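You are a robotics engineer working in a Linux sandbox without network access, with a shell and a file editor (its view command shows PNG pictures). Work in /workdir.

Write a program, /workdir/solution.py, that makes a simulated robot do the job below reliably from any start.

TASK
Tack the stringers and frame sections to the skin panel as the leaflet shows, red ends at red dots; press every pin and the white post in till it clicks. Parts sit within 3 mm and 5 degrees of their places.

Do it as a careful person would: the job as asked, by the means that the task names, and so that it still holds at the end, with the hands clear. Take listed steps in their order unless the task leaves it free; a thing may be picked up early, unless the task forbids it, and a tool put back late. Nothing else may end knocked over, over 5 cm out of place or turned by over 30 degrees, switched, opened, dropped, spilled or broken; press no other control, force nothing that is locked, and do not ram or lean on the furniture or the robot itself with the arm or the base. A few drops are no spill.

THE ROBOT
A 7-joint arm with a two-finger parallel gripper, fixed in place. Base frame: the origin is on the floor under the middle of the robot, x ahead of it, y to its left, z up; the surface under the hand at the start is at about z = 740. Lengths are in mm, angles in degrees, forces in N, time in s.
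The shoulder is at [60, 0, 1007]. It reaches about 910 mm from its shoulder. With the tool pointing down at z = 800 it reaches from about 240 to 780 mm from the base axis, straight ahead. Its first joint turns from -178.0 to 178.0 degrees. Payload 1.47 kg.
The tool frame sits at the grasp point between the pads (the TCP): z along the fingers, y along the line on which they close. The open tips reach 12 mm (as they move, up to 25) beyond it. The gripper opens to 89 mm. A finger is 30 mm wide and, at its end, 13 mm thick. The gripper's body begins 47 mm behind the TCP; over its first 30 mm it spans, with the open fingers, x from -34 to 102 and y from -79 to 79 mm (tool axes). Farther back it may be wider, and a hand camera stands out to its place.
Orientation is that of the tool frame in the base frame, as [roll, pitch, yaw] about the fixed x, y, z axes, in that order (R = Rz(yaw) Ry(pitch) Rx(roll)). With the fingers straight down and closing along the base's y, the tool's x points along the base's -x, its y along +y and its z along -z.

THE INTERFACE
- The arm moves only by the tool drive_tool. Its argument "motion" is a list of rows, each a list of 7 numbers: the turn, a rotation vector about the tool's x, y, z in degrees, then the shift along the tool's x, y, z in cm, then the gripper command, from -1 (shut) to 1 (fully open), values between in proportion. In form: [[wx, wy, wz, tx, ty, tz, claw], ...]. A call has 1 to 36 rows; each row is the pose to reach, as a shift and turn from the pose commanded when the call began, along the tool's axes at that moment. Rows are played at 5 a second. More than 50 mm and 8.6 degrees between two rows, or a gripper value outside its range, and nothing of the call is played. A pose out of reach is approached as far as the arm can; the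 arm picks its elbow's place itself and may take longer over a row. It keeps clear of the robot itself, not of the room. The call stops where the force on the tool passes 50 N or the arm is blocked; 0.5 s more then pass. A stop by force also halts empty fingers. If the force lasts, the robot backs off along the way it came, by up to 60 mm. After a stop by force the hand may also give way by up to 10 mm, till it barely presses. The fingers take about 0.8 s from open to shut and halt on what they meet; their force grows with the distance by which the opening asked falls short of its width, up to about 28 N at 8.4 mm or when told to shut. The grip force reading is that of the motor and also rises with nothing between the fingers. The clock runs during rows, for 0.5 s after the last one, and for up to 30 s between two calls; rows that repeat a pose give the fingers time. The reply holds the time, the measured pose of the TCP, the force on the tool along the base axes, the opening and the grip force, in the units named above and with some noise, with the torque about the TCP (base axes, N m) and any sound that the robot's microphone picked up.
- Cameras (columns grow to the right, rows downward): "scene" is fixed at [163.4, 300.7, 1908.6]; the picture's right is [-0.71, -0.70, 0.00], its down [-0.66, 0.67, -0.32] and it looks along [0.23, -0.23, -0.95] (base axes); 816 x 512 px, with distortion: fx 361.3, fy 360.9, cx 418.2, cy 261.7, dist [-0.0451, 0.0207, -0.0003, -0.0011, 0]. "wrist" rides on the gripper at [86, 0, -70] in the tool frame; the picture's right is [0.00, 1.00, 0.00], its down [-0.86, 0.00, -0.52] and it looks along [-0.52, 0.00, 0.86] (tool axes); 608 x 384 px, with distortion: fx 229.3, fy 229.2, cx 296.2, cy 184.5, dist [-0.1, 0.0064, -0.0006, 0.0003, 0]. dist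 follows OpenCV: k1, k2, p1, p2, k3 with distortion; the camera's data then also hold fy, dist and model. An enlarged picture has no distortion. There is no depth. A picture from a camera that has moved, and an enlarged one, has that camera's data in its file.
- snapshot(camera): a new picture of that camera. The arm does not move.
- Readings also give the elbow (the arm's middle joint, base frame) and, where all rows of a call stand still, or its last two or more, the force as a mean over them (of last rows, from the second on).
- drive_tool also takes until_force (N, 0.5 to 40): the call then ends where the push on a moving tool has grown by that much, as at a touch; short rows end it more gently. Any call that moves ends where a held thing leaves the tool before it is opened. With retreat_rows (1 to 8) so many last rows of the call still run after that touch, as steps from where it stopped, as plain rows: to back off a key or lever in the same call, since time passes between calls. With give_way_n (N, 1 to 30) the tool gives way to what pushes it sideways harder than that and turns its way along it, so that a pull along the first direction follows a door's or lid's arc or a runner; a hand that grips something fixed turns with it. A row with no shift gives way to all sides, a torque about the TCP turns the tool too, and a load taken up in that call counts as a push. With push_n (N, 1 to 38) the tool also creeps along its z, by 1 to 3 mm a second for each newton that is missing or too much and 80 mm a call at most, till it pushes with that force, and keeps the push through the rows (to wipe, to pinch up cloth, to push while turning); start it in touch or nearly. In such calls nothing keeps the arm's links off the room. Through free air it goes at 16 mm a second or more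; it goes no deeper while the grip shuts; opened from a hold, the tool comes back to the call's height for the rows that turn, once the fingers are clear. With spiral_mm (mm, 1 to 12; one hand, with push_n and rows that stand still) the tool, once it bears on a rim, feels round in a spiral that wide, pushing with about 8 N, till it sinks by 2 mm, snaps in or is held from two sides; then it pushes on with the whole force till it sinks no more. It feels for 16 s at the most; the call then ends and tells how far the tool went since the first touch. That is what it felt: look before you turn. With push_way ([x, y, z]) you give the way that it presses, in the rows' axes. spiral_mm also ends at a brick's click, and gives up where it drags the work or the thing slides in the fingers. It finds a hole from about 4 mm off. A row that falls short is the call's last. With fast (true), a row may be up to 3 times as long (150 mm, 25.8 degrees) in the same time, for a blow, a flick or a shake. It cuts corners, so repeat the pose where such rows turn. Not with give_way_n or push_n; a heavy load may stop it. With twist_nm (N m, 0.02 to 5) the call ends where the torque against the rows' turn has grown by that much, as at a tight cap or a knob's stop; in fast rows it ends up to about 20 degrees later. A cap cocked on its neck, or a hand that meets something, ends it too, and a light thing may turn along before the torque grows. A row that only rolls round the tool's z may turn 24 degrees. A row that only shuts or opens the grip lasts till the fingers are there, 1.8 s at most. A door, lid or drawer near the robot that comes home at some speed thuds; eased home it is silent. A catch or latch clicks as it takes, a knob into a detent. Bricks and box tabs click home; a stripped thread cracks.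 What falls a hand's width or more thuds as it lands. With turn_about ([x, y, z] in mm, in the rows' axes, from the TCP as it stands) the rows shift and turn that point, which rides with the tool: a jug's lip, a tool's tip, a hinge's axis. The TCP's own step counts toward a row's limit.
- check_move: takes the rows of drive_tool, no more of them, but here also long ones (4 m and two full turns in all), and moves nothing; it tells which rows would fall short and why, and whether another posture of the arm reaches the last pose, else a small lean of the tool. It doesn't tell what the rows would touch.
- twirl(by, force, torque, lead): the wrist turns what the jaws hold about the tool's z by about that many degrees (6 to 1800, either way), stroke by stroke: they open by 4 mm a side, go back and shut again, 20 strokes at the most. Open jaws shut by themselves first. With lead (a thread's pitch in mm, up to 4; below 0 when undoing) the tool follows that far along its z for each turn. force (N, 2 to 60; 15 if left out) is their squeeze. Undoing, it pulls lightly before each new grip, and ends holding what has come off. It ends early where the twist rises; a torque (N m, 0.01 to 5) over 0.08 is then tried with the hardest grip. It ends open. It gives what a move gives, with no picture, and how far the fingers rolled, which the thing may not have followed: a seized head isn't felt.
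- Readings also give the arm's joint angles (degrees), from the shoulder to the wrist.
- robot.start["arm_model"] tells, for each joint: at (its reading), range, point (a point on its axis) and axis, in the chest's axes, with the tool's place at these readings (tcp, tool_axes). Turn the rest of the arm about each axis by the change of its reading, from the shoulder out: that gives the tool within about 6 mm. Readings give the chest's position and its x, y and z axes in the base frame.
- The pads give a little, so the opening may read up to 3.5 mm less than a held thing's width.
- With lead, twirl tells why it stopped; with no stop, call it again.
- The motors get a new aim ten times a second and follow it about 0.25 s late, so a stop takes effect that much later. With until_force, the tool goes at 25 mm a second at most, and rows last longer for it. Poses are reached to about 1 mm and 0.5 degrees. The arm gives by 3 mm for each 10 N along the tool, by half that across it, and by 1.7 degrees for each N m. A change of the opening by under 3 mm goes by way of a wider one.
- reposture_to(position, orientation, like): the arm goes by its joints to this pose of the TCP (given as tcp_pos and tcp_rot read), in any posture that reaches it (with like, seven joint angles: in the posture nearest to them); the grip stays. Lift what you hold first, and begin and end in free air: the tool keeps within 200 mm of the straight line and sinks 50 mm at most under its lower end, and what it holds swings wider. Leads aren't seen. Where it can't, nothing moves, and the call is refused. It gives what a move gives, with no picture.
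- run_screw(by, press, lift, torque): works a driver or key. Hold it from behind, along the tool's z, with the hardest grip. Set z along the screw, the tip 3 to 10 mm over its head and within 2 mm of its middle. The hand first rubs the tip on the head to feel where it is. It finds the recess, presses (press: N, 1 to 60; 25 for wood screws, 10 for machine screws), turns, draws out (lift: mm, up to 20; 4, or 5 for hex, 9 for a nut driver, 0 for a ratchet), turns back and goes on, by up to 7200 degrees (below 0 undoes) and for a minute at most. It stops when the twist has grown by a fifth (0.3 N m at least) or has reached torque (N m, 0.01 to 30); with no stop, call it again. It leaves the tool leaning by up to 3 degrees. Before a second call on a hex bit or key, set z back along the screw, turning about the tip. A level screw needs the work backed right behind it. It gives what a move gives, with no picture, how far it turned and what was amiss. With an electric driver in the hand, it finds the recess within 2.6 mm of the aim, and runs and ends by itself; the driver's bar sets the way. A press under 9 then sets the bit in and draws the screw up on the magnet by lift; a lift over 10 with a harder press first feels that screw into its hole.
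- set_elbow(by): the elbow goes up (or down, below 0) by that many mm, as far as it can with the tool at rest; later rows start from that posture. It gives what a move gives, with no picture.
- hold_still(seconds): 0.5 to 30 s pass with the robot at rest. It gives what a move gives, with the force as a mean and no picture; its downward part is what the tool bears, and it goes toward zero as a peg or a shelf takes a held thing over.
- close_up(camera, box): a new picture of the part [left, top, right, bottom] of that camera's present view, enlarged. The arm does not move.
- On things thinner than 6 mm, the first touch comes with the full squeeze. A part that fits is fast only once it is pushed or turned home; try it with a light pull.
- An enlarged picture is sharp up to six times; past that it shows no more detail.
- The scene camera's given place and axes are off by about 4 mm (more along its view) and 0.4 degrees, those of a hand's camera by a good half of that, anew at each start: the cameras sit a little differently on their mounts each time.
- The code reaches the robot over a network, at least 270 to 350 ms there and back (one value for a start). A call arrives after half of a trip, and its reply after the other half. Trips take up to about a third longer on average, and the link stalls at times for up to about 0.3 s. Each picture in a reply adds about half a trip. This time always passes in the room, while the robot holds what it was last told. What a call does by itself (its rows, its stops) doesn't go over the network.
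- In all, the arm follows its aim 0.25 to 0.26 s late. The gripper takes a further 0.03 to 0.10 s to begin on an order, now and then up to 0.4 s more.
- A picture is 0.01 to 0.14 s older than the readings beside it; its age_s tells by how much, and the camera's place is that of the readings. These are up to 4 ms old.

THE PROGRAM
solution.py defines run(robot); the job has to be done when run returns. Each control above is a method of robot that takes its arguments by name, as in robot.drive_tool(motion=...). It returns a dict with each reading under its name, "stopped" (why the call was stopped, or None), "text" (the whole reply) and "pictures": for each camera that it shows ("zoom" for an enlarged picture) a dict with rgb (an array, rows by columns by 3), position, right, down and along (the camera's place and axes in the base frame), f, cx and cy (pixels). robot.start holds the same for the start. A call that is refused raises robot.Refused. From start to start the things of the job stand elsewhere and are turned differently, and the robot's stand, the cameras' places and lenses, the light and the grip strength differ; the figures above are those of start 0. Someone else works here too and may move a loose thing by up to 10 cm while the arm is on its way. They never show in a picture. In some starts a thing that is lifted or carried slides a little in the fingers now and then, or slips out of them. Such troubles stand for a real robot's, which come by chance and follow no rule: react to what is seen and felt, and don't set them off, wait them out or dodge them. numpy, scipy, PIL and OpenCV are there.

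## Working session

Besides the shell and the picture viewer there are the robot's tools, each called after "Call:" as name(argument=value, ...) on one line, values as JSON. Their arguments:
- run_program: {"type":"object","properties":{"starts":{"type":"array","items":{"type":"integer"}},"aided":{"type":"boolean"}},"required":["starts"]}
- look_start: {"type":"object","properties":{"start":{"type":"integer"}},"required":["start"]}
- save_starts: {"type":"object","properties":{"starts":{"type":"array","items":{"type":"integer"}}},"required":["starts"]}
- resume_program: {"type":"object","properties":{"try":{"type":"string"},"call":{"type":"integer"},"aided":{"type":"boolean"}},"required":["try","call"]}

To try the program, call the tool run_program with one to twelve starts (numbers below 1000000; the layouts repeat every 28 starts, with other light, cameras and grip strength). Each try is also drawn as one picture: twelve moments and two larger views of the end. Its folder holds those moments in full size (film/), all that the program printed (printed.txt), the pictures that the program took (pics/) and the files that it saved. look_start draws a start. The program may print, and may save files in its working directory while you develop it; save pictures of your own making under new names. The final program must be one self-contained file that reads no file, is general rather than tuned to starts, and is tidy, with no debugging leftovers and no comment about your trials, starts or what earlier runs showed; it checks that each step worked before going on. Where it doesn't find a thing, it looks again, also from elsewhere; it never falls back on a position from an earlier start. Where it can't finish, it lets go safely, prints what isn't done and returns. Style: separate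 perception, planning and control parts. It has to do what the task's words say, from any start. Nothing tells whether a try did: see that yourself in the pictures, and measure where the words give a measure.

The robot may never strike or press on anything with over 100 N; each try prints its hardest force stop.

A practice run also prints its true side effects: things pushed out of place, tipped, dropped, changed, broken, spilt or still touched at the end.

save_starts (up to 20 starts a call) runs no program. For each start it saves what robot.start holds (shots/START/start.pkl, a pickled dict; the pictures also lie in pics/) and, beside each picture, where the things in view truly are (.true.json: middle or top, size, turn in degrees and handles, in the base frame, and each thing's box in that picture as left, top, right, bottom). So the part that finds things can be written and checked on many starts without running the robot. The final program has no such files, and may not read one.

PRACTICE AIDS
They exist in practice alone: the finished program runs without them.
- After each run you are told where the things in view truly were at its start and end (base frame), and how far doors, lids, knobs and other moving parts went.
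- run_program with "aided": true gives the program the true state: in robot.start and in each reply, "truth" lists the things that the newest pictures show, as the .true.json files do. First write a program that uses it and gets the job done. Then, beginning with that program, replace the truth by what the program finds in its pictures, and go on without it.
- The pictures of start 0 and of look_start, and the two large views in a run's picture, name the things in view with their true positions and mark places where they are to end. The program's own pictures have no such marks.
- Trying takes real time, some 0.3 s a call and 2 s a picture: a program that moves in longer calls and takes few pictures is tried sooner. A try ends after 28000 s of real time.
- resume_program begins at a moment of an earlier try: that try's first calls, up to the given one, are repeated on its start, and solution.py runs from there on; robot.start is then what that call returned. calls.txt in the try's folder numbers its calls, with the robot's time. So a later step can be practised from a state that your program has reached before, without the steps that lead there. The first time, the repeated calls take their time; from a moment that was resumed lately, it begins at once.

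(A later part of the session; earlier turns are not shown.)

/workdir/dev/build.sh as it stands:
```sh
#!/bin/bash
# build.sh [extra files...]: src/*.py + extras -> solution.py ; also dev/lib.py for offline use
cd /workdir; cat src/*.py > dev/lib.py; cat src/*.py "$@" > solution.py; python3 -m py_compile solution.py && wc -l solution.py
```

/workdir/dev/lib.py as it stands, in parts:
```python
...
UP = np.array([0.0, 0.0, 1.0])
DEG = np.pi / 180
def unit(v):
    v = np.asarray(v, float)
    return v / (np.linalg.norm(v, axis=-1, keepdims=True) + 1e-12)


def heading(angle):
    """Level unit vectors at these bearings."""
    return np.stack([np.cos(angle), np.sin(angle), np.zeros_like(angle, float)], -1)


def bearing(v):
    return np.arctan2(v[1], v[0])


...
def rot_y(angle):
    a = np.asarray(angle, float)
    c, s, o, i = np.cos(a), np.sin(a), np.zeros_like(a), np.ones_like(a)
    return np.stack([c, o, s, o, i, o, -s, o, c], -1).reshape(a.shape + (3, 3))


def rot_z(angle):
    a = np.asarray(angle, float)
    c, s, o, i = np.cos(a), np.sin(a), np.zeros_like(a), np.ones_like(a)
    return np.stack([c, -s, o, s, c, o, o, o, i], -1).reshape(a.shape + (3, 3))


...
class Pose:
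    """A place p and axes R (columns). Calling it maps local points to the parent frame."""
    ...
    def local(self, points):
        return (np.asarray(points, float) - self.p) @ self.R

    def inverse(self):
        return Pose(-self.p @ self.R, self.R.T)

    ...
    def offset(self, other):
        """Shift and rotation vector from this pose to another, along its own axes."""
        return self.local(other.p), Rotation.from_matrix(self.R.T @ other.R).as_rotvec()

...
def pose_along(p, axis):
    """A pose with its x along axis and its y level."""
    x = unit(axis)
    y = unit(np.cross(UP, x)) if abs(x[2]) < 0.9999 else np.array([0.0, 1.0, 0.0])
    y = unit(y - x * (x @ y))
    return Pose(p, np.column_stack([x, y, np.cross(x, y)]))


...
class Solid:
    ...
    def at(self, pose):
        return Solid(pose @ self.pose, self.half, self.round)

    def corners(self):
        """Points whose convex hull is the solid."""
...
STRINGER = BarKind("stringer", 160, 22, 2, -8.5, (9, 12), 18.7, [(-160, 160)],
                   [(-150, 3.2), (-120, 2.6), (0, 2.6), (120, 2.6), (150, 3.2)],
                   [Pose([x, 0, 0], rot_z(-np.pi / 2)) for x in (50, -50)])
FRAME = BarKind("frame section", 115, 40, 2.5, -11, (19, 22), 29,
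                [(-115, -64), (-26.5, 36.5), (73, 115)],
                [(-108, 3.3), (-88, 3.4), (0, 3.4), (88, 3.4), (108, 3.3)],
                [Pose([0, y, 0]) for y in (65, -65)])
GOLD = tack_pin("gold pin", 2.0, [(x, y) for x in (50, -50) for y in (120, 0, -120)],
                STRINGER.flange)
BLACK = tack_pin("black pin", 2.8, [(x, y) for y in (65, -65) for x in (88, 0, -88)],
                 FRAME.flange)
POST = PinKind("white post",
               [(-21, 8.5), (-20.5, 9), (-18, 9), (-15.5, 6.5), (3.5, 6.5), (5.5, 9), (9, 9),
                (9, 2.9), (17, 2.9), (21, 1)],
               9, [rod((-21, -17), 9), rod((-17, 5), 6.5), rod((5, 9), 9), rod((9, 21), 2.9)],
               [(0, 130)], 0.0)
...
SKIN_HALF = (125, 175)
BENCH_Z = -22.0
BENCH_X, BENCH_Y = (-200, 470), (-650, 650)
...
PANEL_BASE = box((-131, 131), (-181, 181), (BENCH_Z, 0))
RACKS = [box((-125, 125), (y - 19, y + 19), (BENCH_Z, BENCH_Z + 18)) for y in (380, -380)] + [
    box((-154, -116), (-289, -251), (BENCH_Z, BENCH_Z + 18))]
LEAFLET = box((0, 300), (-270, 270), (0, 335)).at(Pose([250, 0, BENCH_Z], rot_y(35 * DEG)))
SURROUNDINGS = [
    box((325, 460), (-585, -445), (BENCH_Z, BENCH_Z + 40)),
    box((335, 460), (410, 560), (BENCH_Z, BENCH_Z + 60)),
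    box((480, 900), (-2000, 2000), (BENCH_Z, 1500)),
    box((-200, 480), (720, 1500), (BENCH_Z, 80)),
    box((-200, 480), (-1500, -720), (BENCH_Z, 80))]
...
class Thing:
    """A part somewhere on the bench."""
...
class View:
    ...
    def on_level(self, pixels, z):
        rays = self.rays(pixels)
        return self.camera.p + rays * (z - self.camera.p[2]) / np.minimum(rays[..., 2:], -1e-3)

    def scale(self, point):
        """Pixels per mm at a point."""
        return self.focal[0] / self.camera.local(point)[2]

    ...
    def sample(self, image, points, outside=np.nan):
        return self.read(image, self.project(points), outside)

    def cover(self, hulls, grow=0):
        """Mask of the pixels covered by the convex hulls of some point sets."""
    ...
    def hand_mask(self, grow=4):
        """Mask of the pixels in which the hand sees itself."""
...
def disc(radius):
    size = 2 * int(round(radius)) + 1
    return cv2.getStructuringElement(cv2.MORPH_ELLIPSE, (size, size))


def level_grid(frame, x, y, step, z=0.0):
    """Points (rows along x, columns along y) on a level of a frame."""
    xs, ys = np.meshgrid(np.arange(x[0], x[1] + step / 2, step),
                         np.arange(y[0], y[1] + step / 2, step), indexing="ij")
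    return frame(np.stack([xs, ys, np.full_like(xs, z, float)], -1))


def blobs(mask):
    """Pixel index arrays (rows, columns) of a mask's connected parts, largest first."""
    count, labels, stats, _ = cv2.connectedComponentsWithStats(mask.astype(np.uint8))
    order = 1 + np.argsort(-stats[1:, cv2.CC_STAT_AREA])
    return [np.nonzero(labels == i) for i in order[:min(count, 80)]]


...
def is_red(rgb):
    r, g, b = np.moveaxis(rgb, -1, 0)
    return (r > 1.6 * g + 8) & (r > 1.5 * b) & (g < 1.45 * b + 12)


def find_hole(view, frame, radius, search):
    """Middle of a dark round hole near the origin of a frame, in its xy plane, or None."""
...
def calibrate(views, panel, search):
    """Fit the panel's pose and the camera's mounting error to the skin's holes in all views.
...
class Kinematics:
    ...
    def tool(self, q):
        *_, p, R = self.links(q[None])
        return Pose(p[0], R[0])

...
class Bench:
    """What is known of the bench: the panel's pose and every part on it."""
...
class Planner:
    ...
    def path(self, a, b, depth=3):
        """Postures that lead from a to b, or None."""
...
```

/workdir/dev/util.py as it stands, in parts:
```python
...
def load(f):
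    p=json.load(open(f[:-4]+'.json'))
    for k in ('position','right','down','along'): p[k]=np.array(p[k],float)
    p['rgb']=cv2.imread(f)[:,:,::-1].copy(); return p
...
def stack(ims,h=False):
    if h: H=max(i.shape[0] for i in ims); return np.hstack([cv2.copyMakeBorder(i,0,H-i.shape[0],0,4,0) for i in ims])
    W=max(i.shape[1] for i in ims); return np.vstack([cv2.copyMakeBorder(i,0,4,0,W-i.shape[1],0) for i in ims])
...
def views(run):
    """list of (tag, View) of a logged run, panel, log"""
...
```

```bash
cd /workdir && cat > dev/t1.py <<'EOF'
import sys; sys.path.insert(0,'dev')
from lib import *; from util import *
np.set_printoptions(precision=2,suppress=True,linewidth=200)
for r in [f'017_start{s}' for s in (0,2,10)]:
    V,P,L=views(r)
    M=[v.tool.inverse()@v.given for v in V]; m=Pose(np.median([x.p for x in M],0),M[3].R)
    print(r,m.p,np.array([np.linalg.norm(m.offset(x)[0]) for x in M]),np.array([np.linalg.norm(m.offset(x)[1])/DEG for x in M]))
    print([round(np.linalg.norm(np.array(c['kw']['position'])-c['tcp_pos']),1) for c in L['calls'] if c['k']=='reposture_to'])
    print(np.array([load(v.file)['age_s'] for v in V]))
EOF
python3 dev/t1.py
```

```text
017_start0 [ 85.71   0.39 -70.7 ] [2.02 0.34 0.56 1.29 0.66 0.79 1.22 0.31 0.36 0.4  0.42 0.17 0.37 0.6  0.93 0.32 1.38 1.26 0.63 0.99 1.36 0.3  0.83 0.82 0.25] [0.26 0.3  0.32 0.   0.34 0.29 0.59 0.33 0.3  0.33 0.33 0.26 0.35 0.22 0.33 0.6  0.19 0.24 0.31 0.31 0.36 0.28 0.18 0.49 0.29]
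[np.float64(1.0), np.float64(0.6), np.float64(0.4), np.float64(0.8), np.float64(0.4), np.float64(1.2), np.float64(1.0), np.float64(0.8), np.float64(0.9), np.float64(1.7), np.float64(0.4), np.float64(1.2), np.float64(1.5), np.float64(0.3), np.float64(0.9), np.float64(0.5), np.float64(0.7), np.float64(0.3), np.float64(0.7), np.float64(0.4), np.float64(0.2), np.float64(0.5), np.float64(0.2), np.float64(0.7), np.float64(0.6), np.float64(0.5), np.float64(0.4), np.float64(1.0)]
[0.06 0.02 0.04 0.04 0.06 0.05 0.03 0.04 0.05 0.05 0.05 0.05 0.05 0.04 0.03 0.03 0.03 0.03 0.05 0.05 0.04 0.05 0.05 0.03 0.03]
017_start2 [ 85.46   0.14 -70.89] [0.99 0.39 0.66 0.77 0.55 0.53 0.1  0.18 0.85 1.63 0.25 0.34 0.37 0.7  0.48 1.38 0.58 0.4  1.03 1.13 0.56 1.29 0.61 0.33 0.46] [0.14 0.18 0.25 0.   0.18 0.2  0.14 0.21 0.2  0.46 0.24 0.22 0.21 0.23 0.31 0.09 0.29 0.17 0.22 0.55 0.24 0.07 0.21 0.21 0.17]
[np.float64(1.4), np.float64(0.2), np.float64(0.7), np.float64(0.9), np.float64(0.9), np.float64(0.9), np.float64(0.5), np.float64(1.0), np.float64(0.9), np.float64(1.3), np.float64(0.6), np.float64(0.7), np.float64(2.0), np.float64(0.9), np.float64(0.9), np.float64(1.5), np.float64(0.7), np.float64(0.6), np.float64(0.6), np.float64(0.6), np.float64(1.2), np.float64(1.0), np.float64(0.8), np.float64(0.9), np.float64(0.9), np.float64(0.2)]
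[0.02 0.02 0.04 0.03 0.04 0.04 0.04 0.04 0.03 0.02 0.03 0.04 0.03 0.03 0.01 0.02 0.01 0.03 0.04 0.02 0.02 0.04 0.03 0.03 0.04]
017_start10 [ 85.63  -0.16 -70.88] [0.74 0.54 0.49 1.14 0.7  1.28 0.53 0.86 0.74 0.91 1.14 1.08 1.91 0.9  0.57 0.81 1.91 1.14 0.81 1.47 0.58 1.2  0.56 0.67 0.27] [0.12 0.13 0.19 0.   0.23 0.12 0.11 0.11 0.19 0.16 0.32 0.32 0.67 0.23 0.13 0.3  0.18 0.17 0.11 0.33 0.15 0.19 0.05 0.11 0.2 ]
[np.float64(0.5), np.float64(0.9), np.float64(0.4), np.float64(0.4), np.float64(0.4), np.float64(1.0), np.float64(1.4), np.float64(1.2), np.float64(0.6), np.float64(0.6), np.float64(1.1), np.float64(0.7), np.float64(0.5), np.float64(0.8), np.float64(0.4), np.float64(1.1), np.float64(1.3), np.float64(0.2), np.float64(0.7), np.float64(0.7), np.float64(1.2), np.float64(0.5), np.float64(0.5), np.float64(0.8), np.float64(0.7)]
[0.03 0.04 0.04 0.03 0.05 0.03 0.02 0.04 0.04 0.02 0.04 0.05 0.05 0.04 0.05 0.02 0.03 0.04 0.02 0.04 0.04 0.05 0.04 0.05 0.03]
```

```bash
cd /workdir && cat >> dev/util.py <<'EOF'
def true_pin(t):
    from lib import pose_along,heading,DEG,GOLD,BLACK,POST,UP
    k=GOLD if 'gold' in t['name'] else BLACK if 'black' in t['name'] else POST
    tl=t['tilt']*DEG
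    return k,pose_along(np.array(t['centre'])+[0,0,.2],heading(np.float64((t['yaw']+90)*DEG))*np.sin(tl)-UP*np.cos(tl))
EOF
cat > dev/t1.py <<'EOF'
import sys; sys.path.insert(0,'dev')
from lib import *; from util import *
np.set_printoptions(precision=2,suppress=True,linewidth=200)
def feat(rgb):
    l=np.log(rgb+6); return np.stack([l.mean(-1),l[...,0]-l[...,1],l[...,1]-l[...,2]],-1)
S={}
for s in (0,2,3,5,6,7,8,10):
    V,P,L=views(f'017_start{s}')
    pins=[true_pin(t) for t in L['pins']]
    for v in V[5:]:
        F=feat(v.rgb); g=level_grid(P,(-195,330),(-640,640),4,-22); w=v.sample(F,g); hm=v.sample(v.hand_mask().astype(np.float32),g,1.)>0
        loc=P.local(g); w[hm]=np.nan; w=w[(abs(loc[...,1])>420)|(abs(loc[...,0])>170)]
        w=w[~np.isnan(w[:,0])]
        if len(w)<50: continue
        wood=np.median(w,0); F=F-wood
        def add(n,pts,F=F):
            x=v.sample(F,pts).reshape(-1,3); x=x[~np.isnan(x[:,0])&~(v.sample(v.hand_mask().astype(np.float32),pts,1.).ravel()>0)]; S.setdefault(n,[]).append(x)
        S.setdefault('wood',[]).append((w-wood)[::10]); S.setdefault('woodabs',[]).append(wood[None])
        for k,p in pins:
            n=unit(np.cross(p.axis,p.p-v.camera.p))
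            add(k.name,p.p+np.linspace(-17,4,8)[:,None,None]*p.axis+np.linspace(-4,4,9)[None,:,None]*n)
            if k is not POST: add('steel',p.p+np.linspace(14,19,4)[:,None]*p.axis)
            add('beside',p.p+np.linspace(-17,4,8)[:,None,None]*p.axis+np.array([-9,9])[None,:,None]*n)
        add('racktop',level_grid(P,(-100,100),(368,372),4,-4)); add('skin',level_grid(P,(-100,100),(-160,160),20))
        add('basetop',level_grid(P,(-100,100),(178,178.1),4,-1))
        for sg in (1,-1):
            if P.local(v.camera.p)[1]*sg>260: add('baseside',P(np.array([(x,sg*180,-11) for x in range(-100,100,5)])))
        add('stringer',level_grid(P,(-100,140),(238,241),3,-20)); add('frametop',level_grid(P,(-50,130),(-220,-219.9),3,18))
for n,x in S.items():
    x=np.vstack(x); print(f'{n:10s}',len(x),*[np.percentile(x[:,i],[1,10,50,90,99]) for i in range(3)])
EOF
python3 dev/t1.py
```

```text
wood       51533 [-0.96 -0.13  0.    0.08  0.2 ] [-0.11 -0.03 -0.    0.03  0.1 ] [-0.24 -0.03 -0.    0.05  0.25]
woodabs    161 [4.97 5.04 5.16 5.33 5.42] [0.05 0.07 0.09 0.12 0.14] [0.27 0.29 0.32 0.34 0.36]
gold pin   15173 [-1.28 -0.96 -0.62  0.06  0.31] [-0.1   0.01  0.16  0.22  0.28] [-0.13  0.15  0.6   0.81  1.06]
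steel      1610 [-1.4  -0.6  -0.2   0.2   0.37] [-0.12 -0.09 -0.06 -0.02  0.19] [-0.33 -0.3  -0.23 -0.1   0.5 ]
beside     6419 [-1.02 -0.59 -0.29 -0.1   0.02] [-0.1  -0.01  0.01  0.04  0.12] [-0.3  -0.02  0.01  0.06  0.1 ]
black pin  13270 [-2.22 -1.87 -1.47 -0.92 -0.32] [-0.12 -0.1  -0.07  0.01  0.17] [-0.37 -0.34 -0.29 -0.05  0.16]
racktop    2859 [-0.74 -0.47 -0.38 -0.3  -0.19] [-0.15 -0.13 -0.11 -0.06 -0.01] [-0.34 -0.32 -0.29 -0.19 -0.15]
skin       2284 [-0.53 -0.44 -0.38 -0.3  -0.24] [-0.3  -0.28 -0.25 -0.2  -0.11] [-0.09 -0.06 -0.03  0.01  0.04]
basetop    750 [-0.9  -0.84 -0.67 -0.56 -0.5 ] [-0.12 -0.11 -0.1  -0.08  0.01] [-0.34 -0.32 -0.3  -0.28 -0.27]
baseside   400 [-1.66 -1.57 -1.49 -1.38 -1.26] [-0.11 -0.09 -0.07 -0.04 -0.02] [-0.23 -0.2  -0.14 -0.06 -0.03]
stringer   3543 [-1.34 -1.1  -0.36 -0.11 -0.05] [-0.13 -0.12 -0.11 -0.09 -0.01] [0.08 0.12 0.26 0.66 0.93]
frametop   982 [-0.06  0.    0.2   0.34  0.43] [-0.11 -0.09 -0.08 -0.07 -0.01] [-0.32 -0.31 -0.28 -0.25 -0.24]
white post 258 [-0.52 -0.37  0.19  0.25  0.27] [-0.1  -0.09 -0.06 -0.02  0.  ] [-0.24 -0.24 -0.22 -0.11 -0.05]
```

```bash
cd /workdir && cat > src/30_study.py <<'EOF'
# ======================================================================================
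# Perception: what each pixel is likely to show
# ======================================================================================

STEEL = "steel"


def ramp(value, low, high):
    return np.clip((value - low) / (high - low), 0, 1).astype(np.float32)


def tones(rgb):
    """Lightness, redness and yellowness on a log scale."""
    log = np.log(rgb + 6)
    return np.stack([log.mean(-1), log[..., 0] - log[..., 1], log[..., 1] - log[..., 2]], -1)


def first_hits(view, solids, floor):
    """For each pixel, the nearest point of the solids or the floor, and that solid's index."""
    rows, columns = view.rgb.shape[:2]
    rays = view.rays(np.mgrid[0.5:columns:2, 0.5:rows:2].T).astype(np.float32)
    reach = (floor - view.camera.p[2]) / np.minimum(rays[..., 2], -1e-3)
    which = np.full(reach.shape, -1.0, np.float32)
    for index, solid in enumerate(solids):
        origin, local = solid.pose.local(view.camera.p), rays @ solid.pose.R + 1e-9
        a, b = (-solid.half - origin) / local, (solid.half - origin) / local
        near = np.minimum(a, b).max(-1)
        hit = (near > 0) & (near < np.minimum(np.maximum(a, b).min(-1), reach))
        reach[hit], which[hit] = near[hit], index
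    points = (view.camera.p + rays * reach[..., None]).astype(np.float32)
    return tuple(cv2.resize(image, (columns, rows), interpolation=cv2.INTER_NEAREST)
                 for image in (points, which))


class Study:
    """A view read against what is known of the bench.

    `likeness` holds, for each material, a picture from 0 (not it) to 1 (it), with NaN
    where the hand or a known thing of that colour is in the way. `relief` is the height
    of the known surface in each pixel.
    """

    def __init__(self, view, bench, ignore=()):
        self.view = view
        standing = [t for t in bench.things
                    if t not in ignore and (t.placed or isinstance(t.kind, BarKind))]
        fixed = [s.at(bench.panel) for s in RACKS + [PANEL_BASE, LEAFLET] + SURROUNDINGS[:2]]
        bars = [s for t in standing if isinstance(t.kind, BarKind) for s in t.solids]
        points, which = first_hits(view, fixed + bars, bench.top)
        x, y, z = np.moveaxis(bench.panel.local(points), -1, 0)
        pixel = disc(min(2.0 * view.scale(np.median(points[::16, ::16], (0, 1))), 12))

        def grown(mask):
            return cv2.dilate(mask.astype(np.uint8), pixel) > 0
        hand = view.hand_mask()
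        on_bench = ((BENCH_X[0] < x) & (x < BENCH_X[1]) & (BENCH_Y[0] < y) & (y < BENCH_Y[1]))
        wood = (which < 0) & on_bench
        skin = (which == len(RACKS)) & (abs(x) < SKIN_HALF[0]) & (abs(y) < SKIN_HALF[1])
        rack_top = (which >= 0) & (which < len(RACKS)) & (z > BENCH_Z + 17)
        bar = which >= len(fixed)
        self.foreign = hand | grown(~on_bench | ((which > len(RACKS)) & ~bar))
        self.relief = cv2.dilate(np.where(bar | (which <= len(RACKS)), points[..., 2], -1e3)
                                 .astype(np.float32), pixel)
        self.relief[hand] = 1e4

        tone = tones(cv2.GaussianBlur(view.rgb, (0, 0), 0.7))
        if (wood & ~hand).mean() > 0.15:
            bench.wood = np.median(tone[wood & ~hand][::7], 0)
        light, red, yellow = np.moveaxis(tone - bench.wood, -1, 0)
        grey = ramp(-yellow, 0.05, 0.17)
        plain = ~grown(~wood & ~skin)
        self.likeness = {
            GOLD: ramp(yellow, 0.12, 0.42) * ramp(red, -0.04, 0.03),
            BLACK: ramp(-light, 0.55, 1.05) * ramp(-yellow, -0.03, 0.1),
            POST: grey * ramp(light + 0.45 * plain, -0.25, -0.05),
            STEEL: grey,
            STRINGER: ramp(yellow, 0.03, 0.13) * ramp(-red, 0.03, 0.08),
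            FRAME: grey * ramp(light, -0.35, -0.15)}
        look_alike = {GOLD: self.foreign, BLACK: grown(~(wood | skin | rack_top | bar)),
                      POST: self.foreign | grown(bar), STEEL: ~plain}
        for material, mask in look_alike.items():
            set_pins = view.cover([s.corners() for t in standing for s in t.solids
                                   if isinstance(t.kind, PinKind) and material in (t.kind, STEEL)],
                                  len(pixel) // 2)
            image = self.likeness[material]
            image[hand | ((mask | set_pins) & (image > 0.15))] = np.nan

    def shows(self, points):
        """Whether each point is in the picture and not hidden by anything known."""
        return self.view.sample(self.relief, points, 1e4) < points[..., 2] + 3
EOF
cat > src/32_bars.py <<'EOF'
# ======================================================================================
# Perception: stringers and frame sections
# ======================================================================================

def bar_support(study, kind, caps, headings):
    """How well bars running from these caps in these directions explain the picture."""
    along = np.linspace(20, 2 * kind.half_length - 12, 40)
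    line = caps[:, None] + along[:, None] * heading(headings)[:, None]
    seen = study.shows(line)
    likeness = study.view.sample(study.likeness[kind], line, 0.0)
    return (likeness * seen).sum(1) / np.maximum(seen.sum(1), 16)


def find_bars(study, bench):
    """Rough poses of the bars whose red ends are in the picture, as Things."""
    view, found = study.view, []
    for rows, columns in blobs(is_red(view.rgb) & ~study.foreign):
        middle = np.array([columns.mean(), rows.mean()])
        if not 70 < len(rows) / view.scale(view.on_level(middle, bench.top + 30)) ** 2 < 900:
            continue
        options = []
        for kind, floor in itertools.product((STRINGER, FRAME), (bench.top, bench.panel.p[2])):
            cap = view.on_level(middle, floor + kind.height - 2) + 2 * UP
            angles, sideways = (a.ravel() for a in np.meshgrid(
                np.arange(0, 360, 0.5) * DEG, np.arange(-4.0, 4.1, 2)))
            caps = cap + sideways[:, None] * heading(angles + np.pi / 2)
            support = bar_support(study, kind, caps, angles)
            best = support > support.max() - 0.03
            R = rot_z(angles[support.argmax()])
            pose = fit_bar(view, kind, Pose(cap - R @ kind.cap, rot_z(bearing(
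                heading(angles[best]).mean(0)))), True)
            if support.max() > 0.6 and bench.bears(pose[0].p) == floor:
                options.append((support.max() + pose[1], Thing(kind, pose[0])))
        if options:
            found.append(max(options, key=lambda option: option[0])[1])
    return found
EOF
cat > dev/t1.py <<'EOF'
import sys,time; sys.path.insert(0,'dev')
from lib import *; from util import *
V,P,L=views('017_start8'); b=Bench(P); ims=[]
for v in (V[6],V[8],V[9],V[10]):
    t=time.time(); s=Study(v,b); print(time.time()-t)
    def m(a,b,c):
        x=np.dstack([s.likeness[k] for k in (c,b,a)]); return (np.nan_to_num(x,nan=.3)*255).astype(np.uint8)
    ims.append(stack([v.rgb[...,::-1].astype(np.uint8),m(GOLD,POST,BLACK),m(STEEL,STRINGER,FRAME)],True))
cv2.imwrite('pics/a.png',cv2.resize(stack(ims),None,fx=.85,fy=.85,interpolation=cv2.INTER_AREA))
EOF
dev/build.sh && python3 dev/t1.py
```

```text
1074 solution.py
0.18447065353393555
0.14695262908935547
0.14382457733154297
0.13086986541748047
```

View /workdir/pics/a.png

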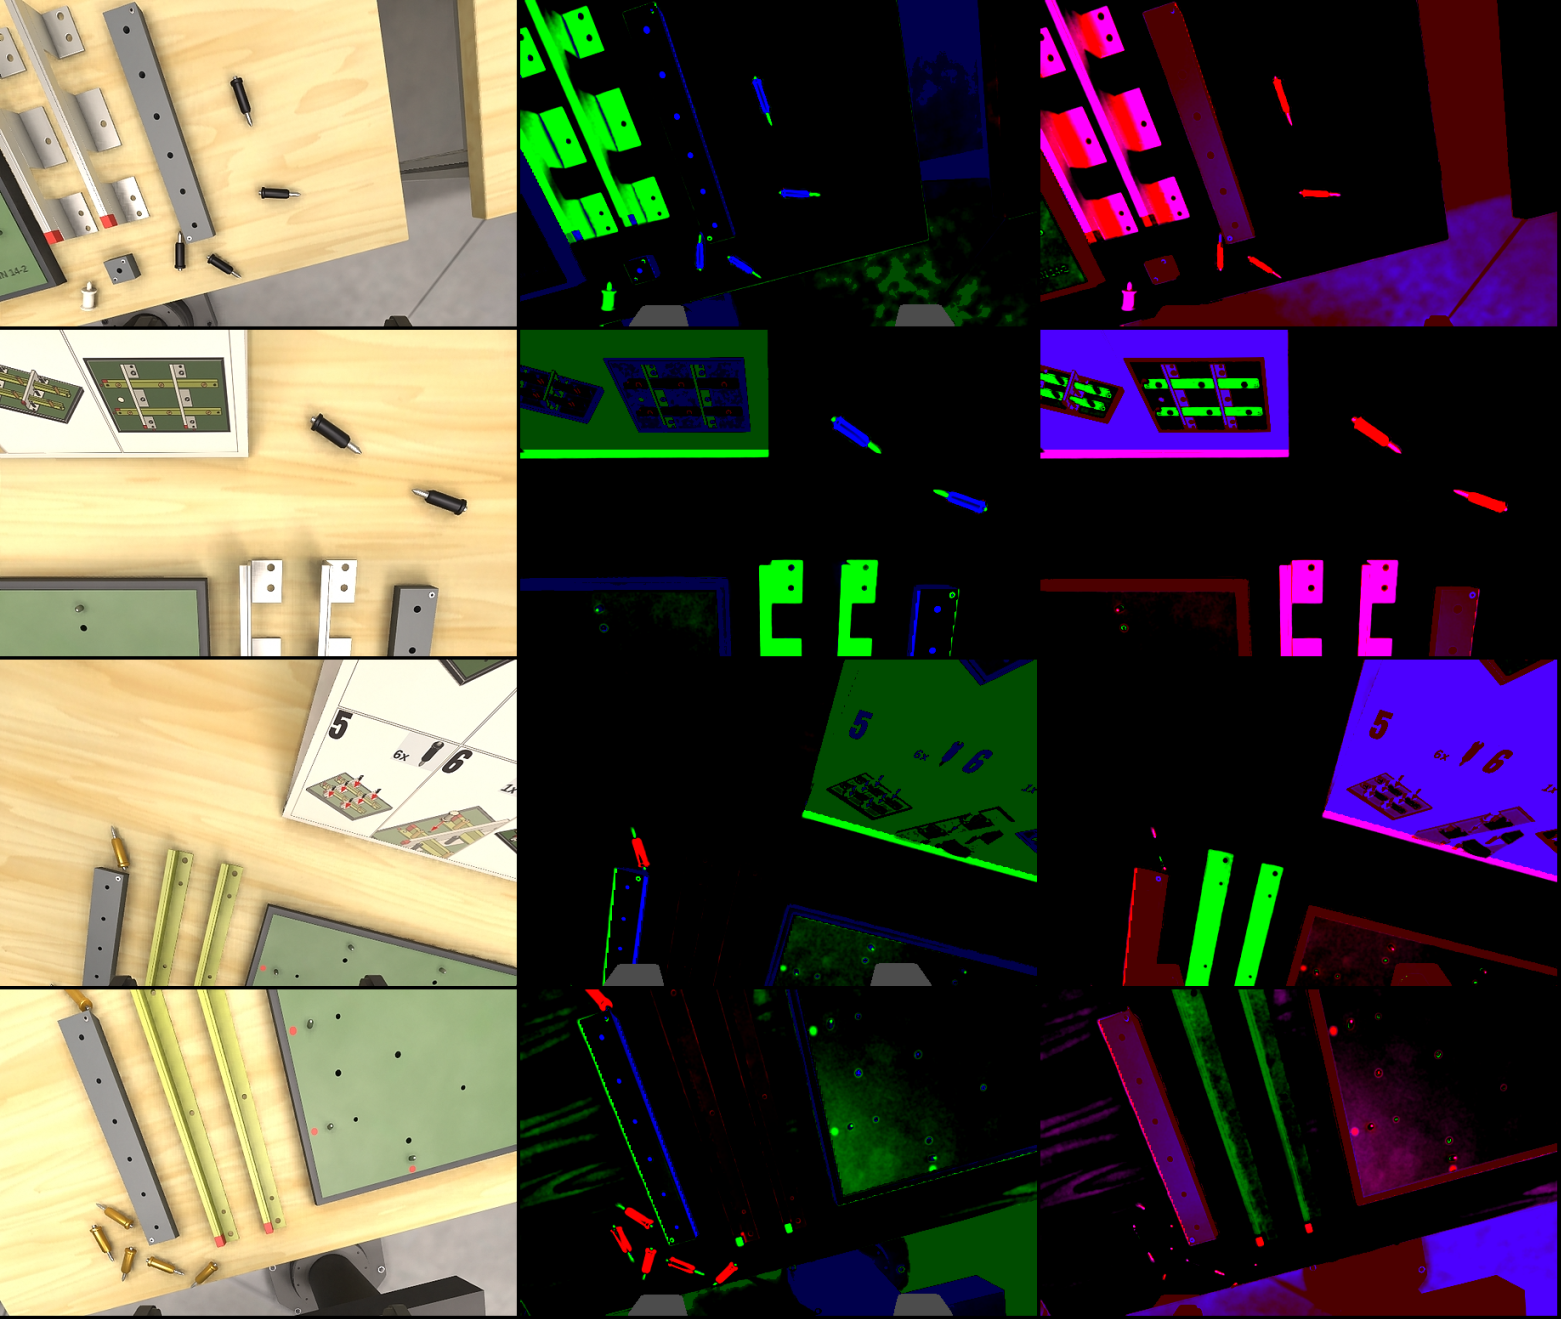

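```bash
cd /workdir && cat > dev/t1.py <<'EOF'
import sys,time; sys.path.insert(0,'dev')
from lib import *; from util import *
np.set_printoptions(precision=1,suppress=True,linewidth=200)
for s in (0,2,3,5,6,7,8,10):
    V,P,L=views(f'017_start{s}'); P,c,_=calibrate(V[1:13],P,4)
    for v in V: v.camera=v.given@c
    out=[]
    for h in [(-21,383),(21,383),(-21,-383),(21,-383),(-135,-270)]:
        e=[find_hole(v,P@Pose([*h,-4]),2.8,9) for v in V[5:]]
        e=[P.local(x)[:2] for x in e if x is not None]
        out.append(np.median(e,0) if e else None)
    print(s,*out)
V,P,L=views('017_start2')
def pl(v,xr,yr,z,s):
    g=level_grid(P,xr,yr,1/s,z); im=np.nan_to_num(v.sample(v.rgb,g))[...,::-1].astype(np.uint8).copy()
    for x in range(int(np.ceil(xr[0]/10))*10,int(xr[1]),10): im[int((x-xr[0])*s),::3]=(255,0,0); cv2.putText(im,str(x),(0,int((x-xr[0])*s)),0,.3,(255,0,255))
    for y in range(int(np.ceil(yr[0]/10))*10,int(yr[1]),10): im[::3,int((y-yr[0])*s)]=(255,0,0); cv2.putText(im,str(abs(y)),(int((y-yr[0])*s),10),0,.3,(255,0,255))
    return im
cv2.imwrite('pics/a.png',stack([pl(V[6],(-170,-80),(-420,-240),-4,4),pl(V[9],(90,180),(340,430),-4,4),pl(V[9],(200,290),(130,280),-21,4)],True))
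EOF
python3 dev/t1.py
```

```text
0 [-20.8 385.1] [ 21.3 384.9] [ -21.2 -385.1] [  20.7 -385.2] [-135.2 -270.1]
2 [-21.1 384.9] [ 21.  384.9] [ -21.1 -384.9] [  20.9 -384.9] [-135.1 -270. ]
3 [-21. 385.] [ 21.  385.1] [ -20.7 -385.2] [  21.2 -385.1] [-135.  -269.9]
5 [-20.9 384.9] [ 21.2 384.9] [ -21.  -385.1] [  21.  -385.1] [-135.1 -270.2]
6 [-21.1 384.8] [ 20.1 385.8] [ -21.  -384.8] [  20.9 -384.7] [-135.3 -270.1]
7 [-20.9 384.8] [ 21.  384.9] [ -20.8 -385.2] [  20.9 -385.2] [-134.9 -270.3]
8 [-21.  384.9] [ 20.8 384.9] [ -21.2 -384.9] [  20.8 -385. ] [-135.1 -270.3]
10 [-20.8 384.8] [ 21.2 384.8] [ -21.2 -385.2] [  20.5 -385.3] [-135.4 -270.3]
```

View /workdir/pics/a.png

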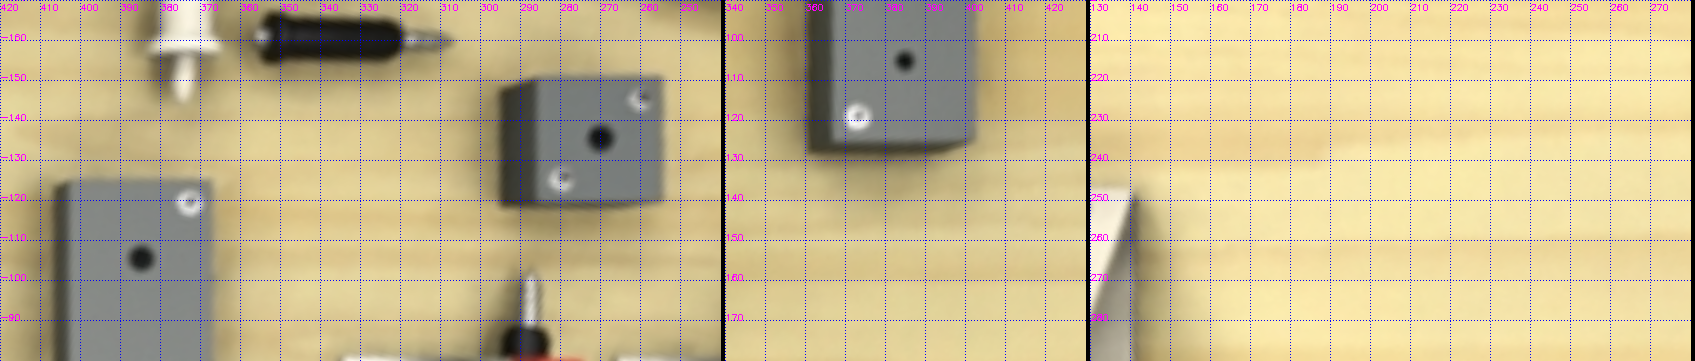

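```bash
cd /workdir && cat > dev/t1.py <<'EOF'
import sys,time; sys.path.insert(0,'dev')
from lib import *; from util import *
ims=[]
for s in (0,2,3,5,6,7,8,10):
    V,P,L=views(f'017_start{s}'); P,c,_=calibrate(V[1:13],P,4)
    for v in V: v.camera=v.given@c
    F=P@Pose([247,0,-22],rot_y(-55*DEG))
    g=level_grid(F,(-25,60),(-340,340),.5); im=np.full(g.shape,np.nan)
    for v in (V[0],V[8],V[9]):
        x=v.sample(v.rgb,g); im=np.where(np.isnan(x),im,x)
    im=np.nan_to_num(im)[::-1,:,::-1].astype(np.uint8).copy(); im[120,::3]=(255,0,0)
    for y in range(-320,340,20): im[::3,(y+340)*2]=(255,0,0); cv2.putText(im,str(y),((y+340)*2,165),0,.3,(255,0,255))
    ims.append(im)
cv2.imwrite('pics/a.png',stack(ims))
EOF
python3 dev/t1.py
```

```text
(no output)
```

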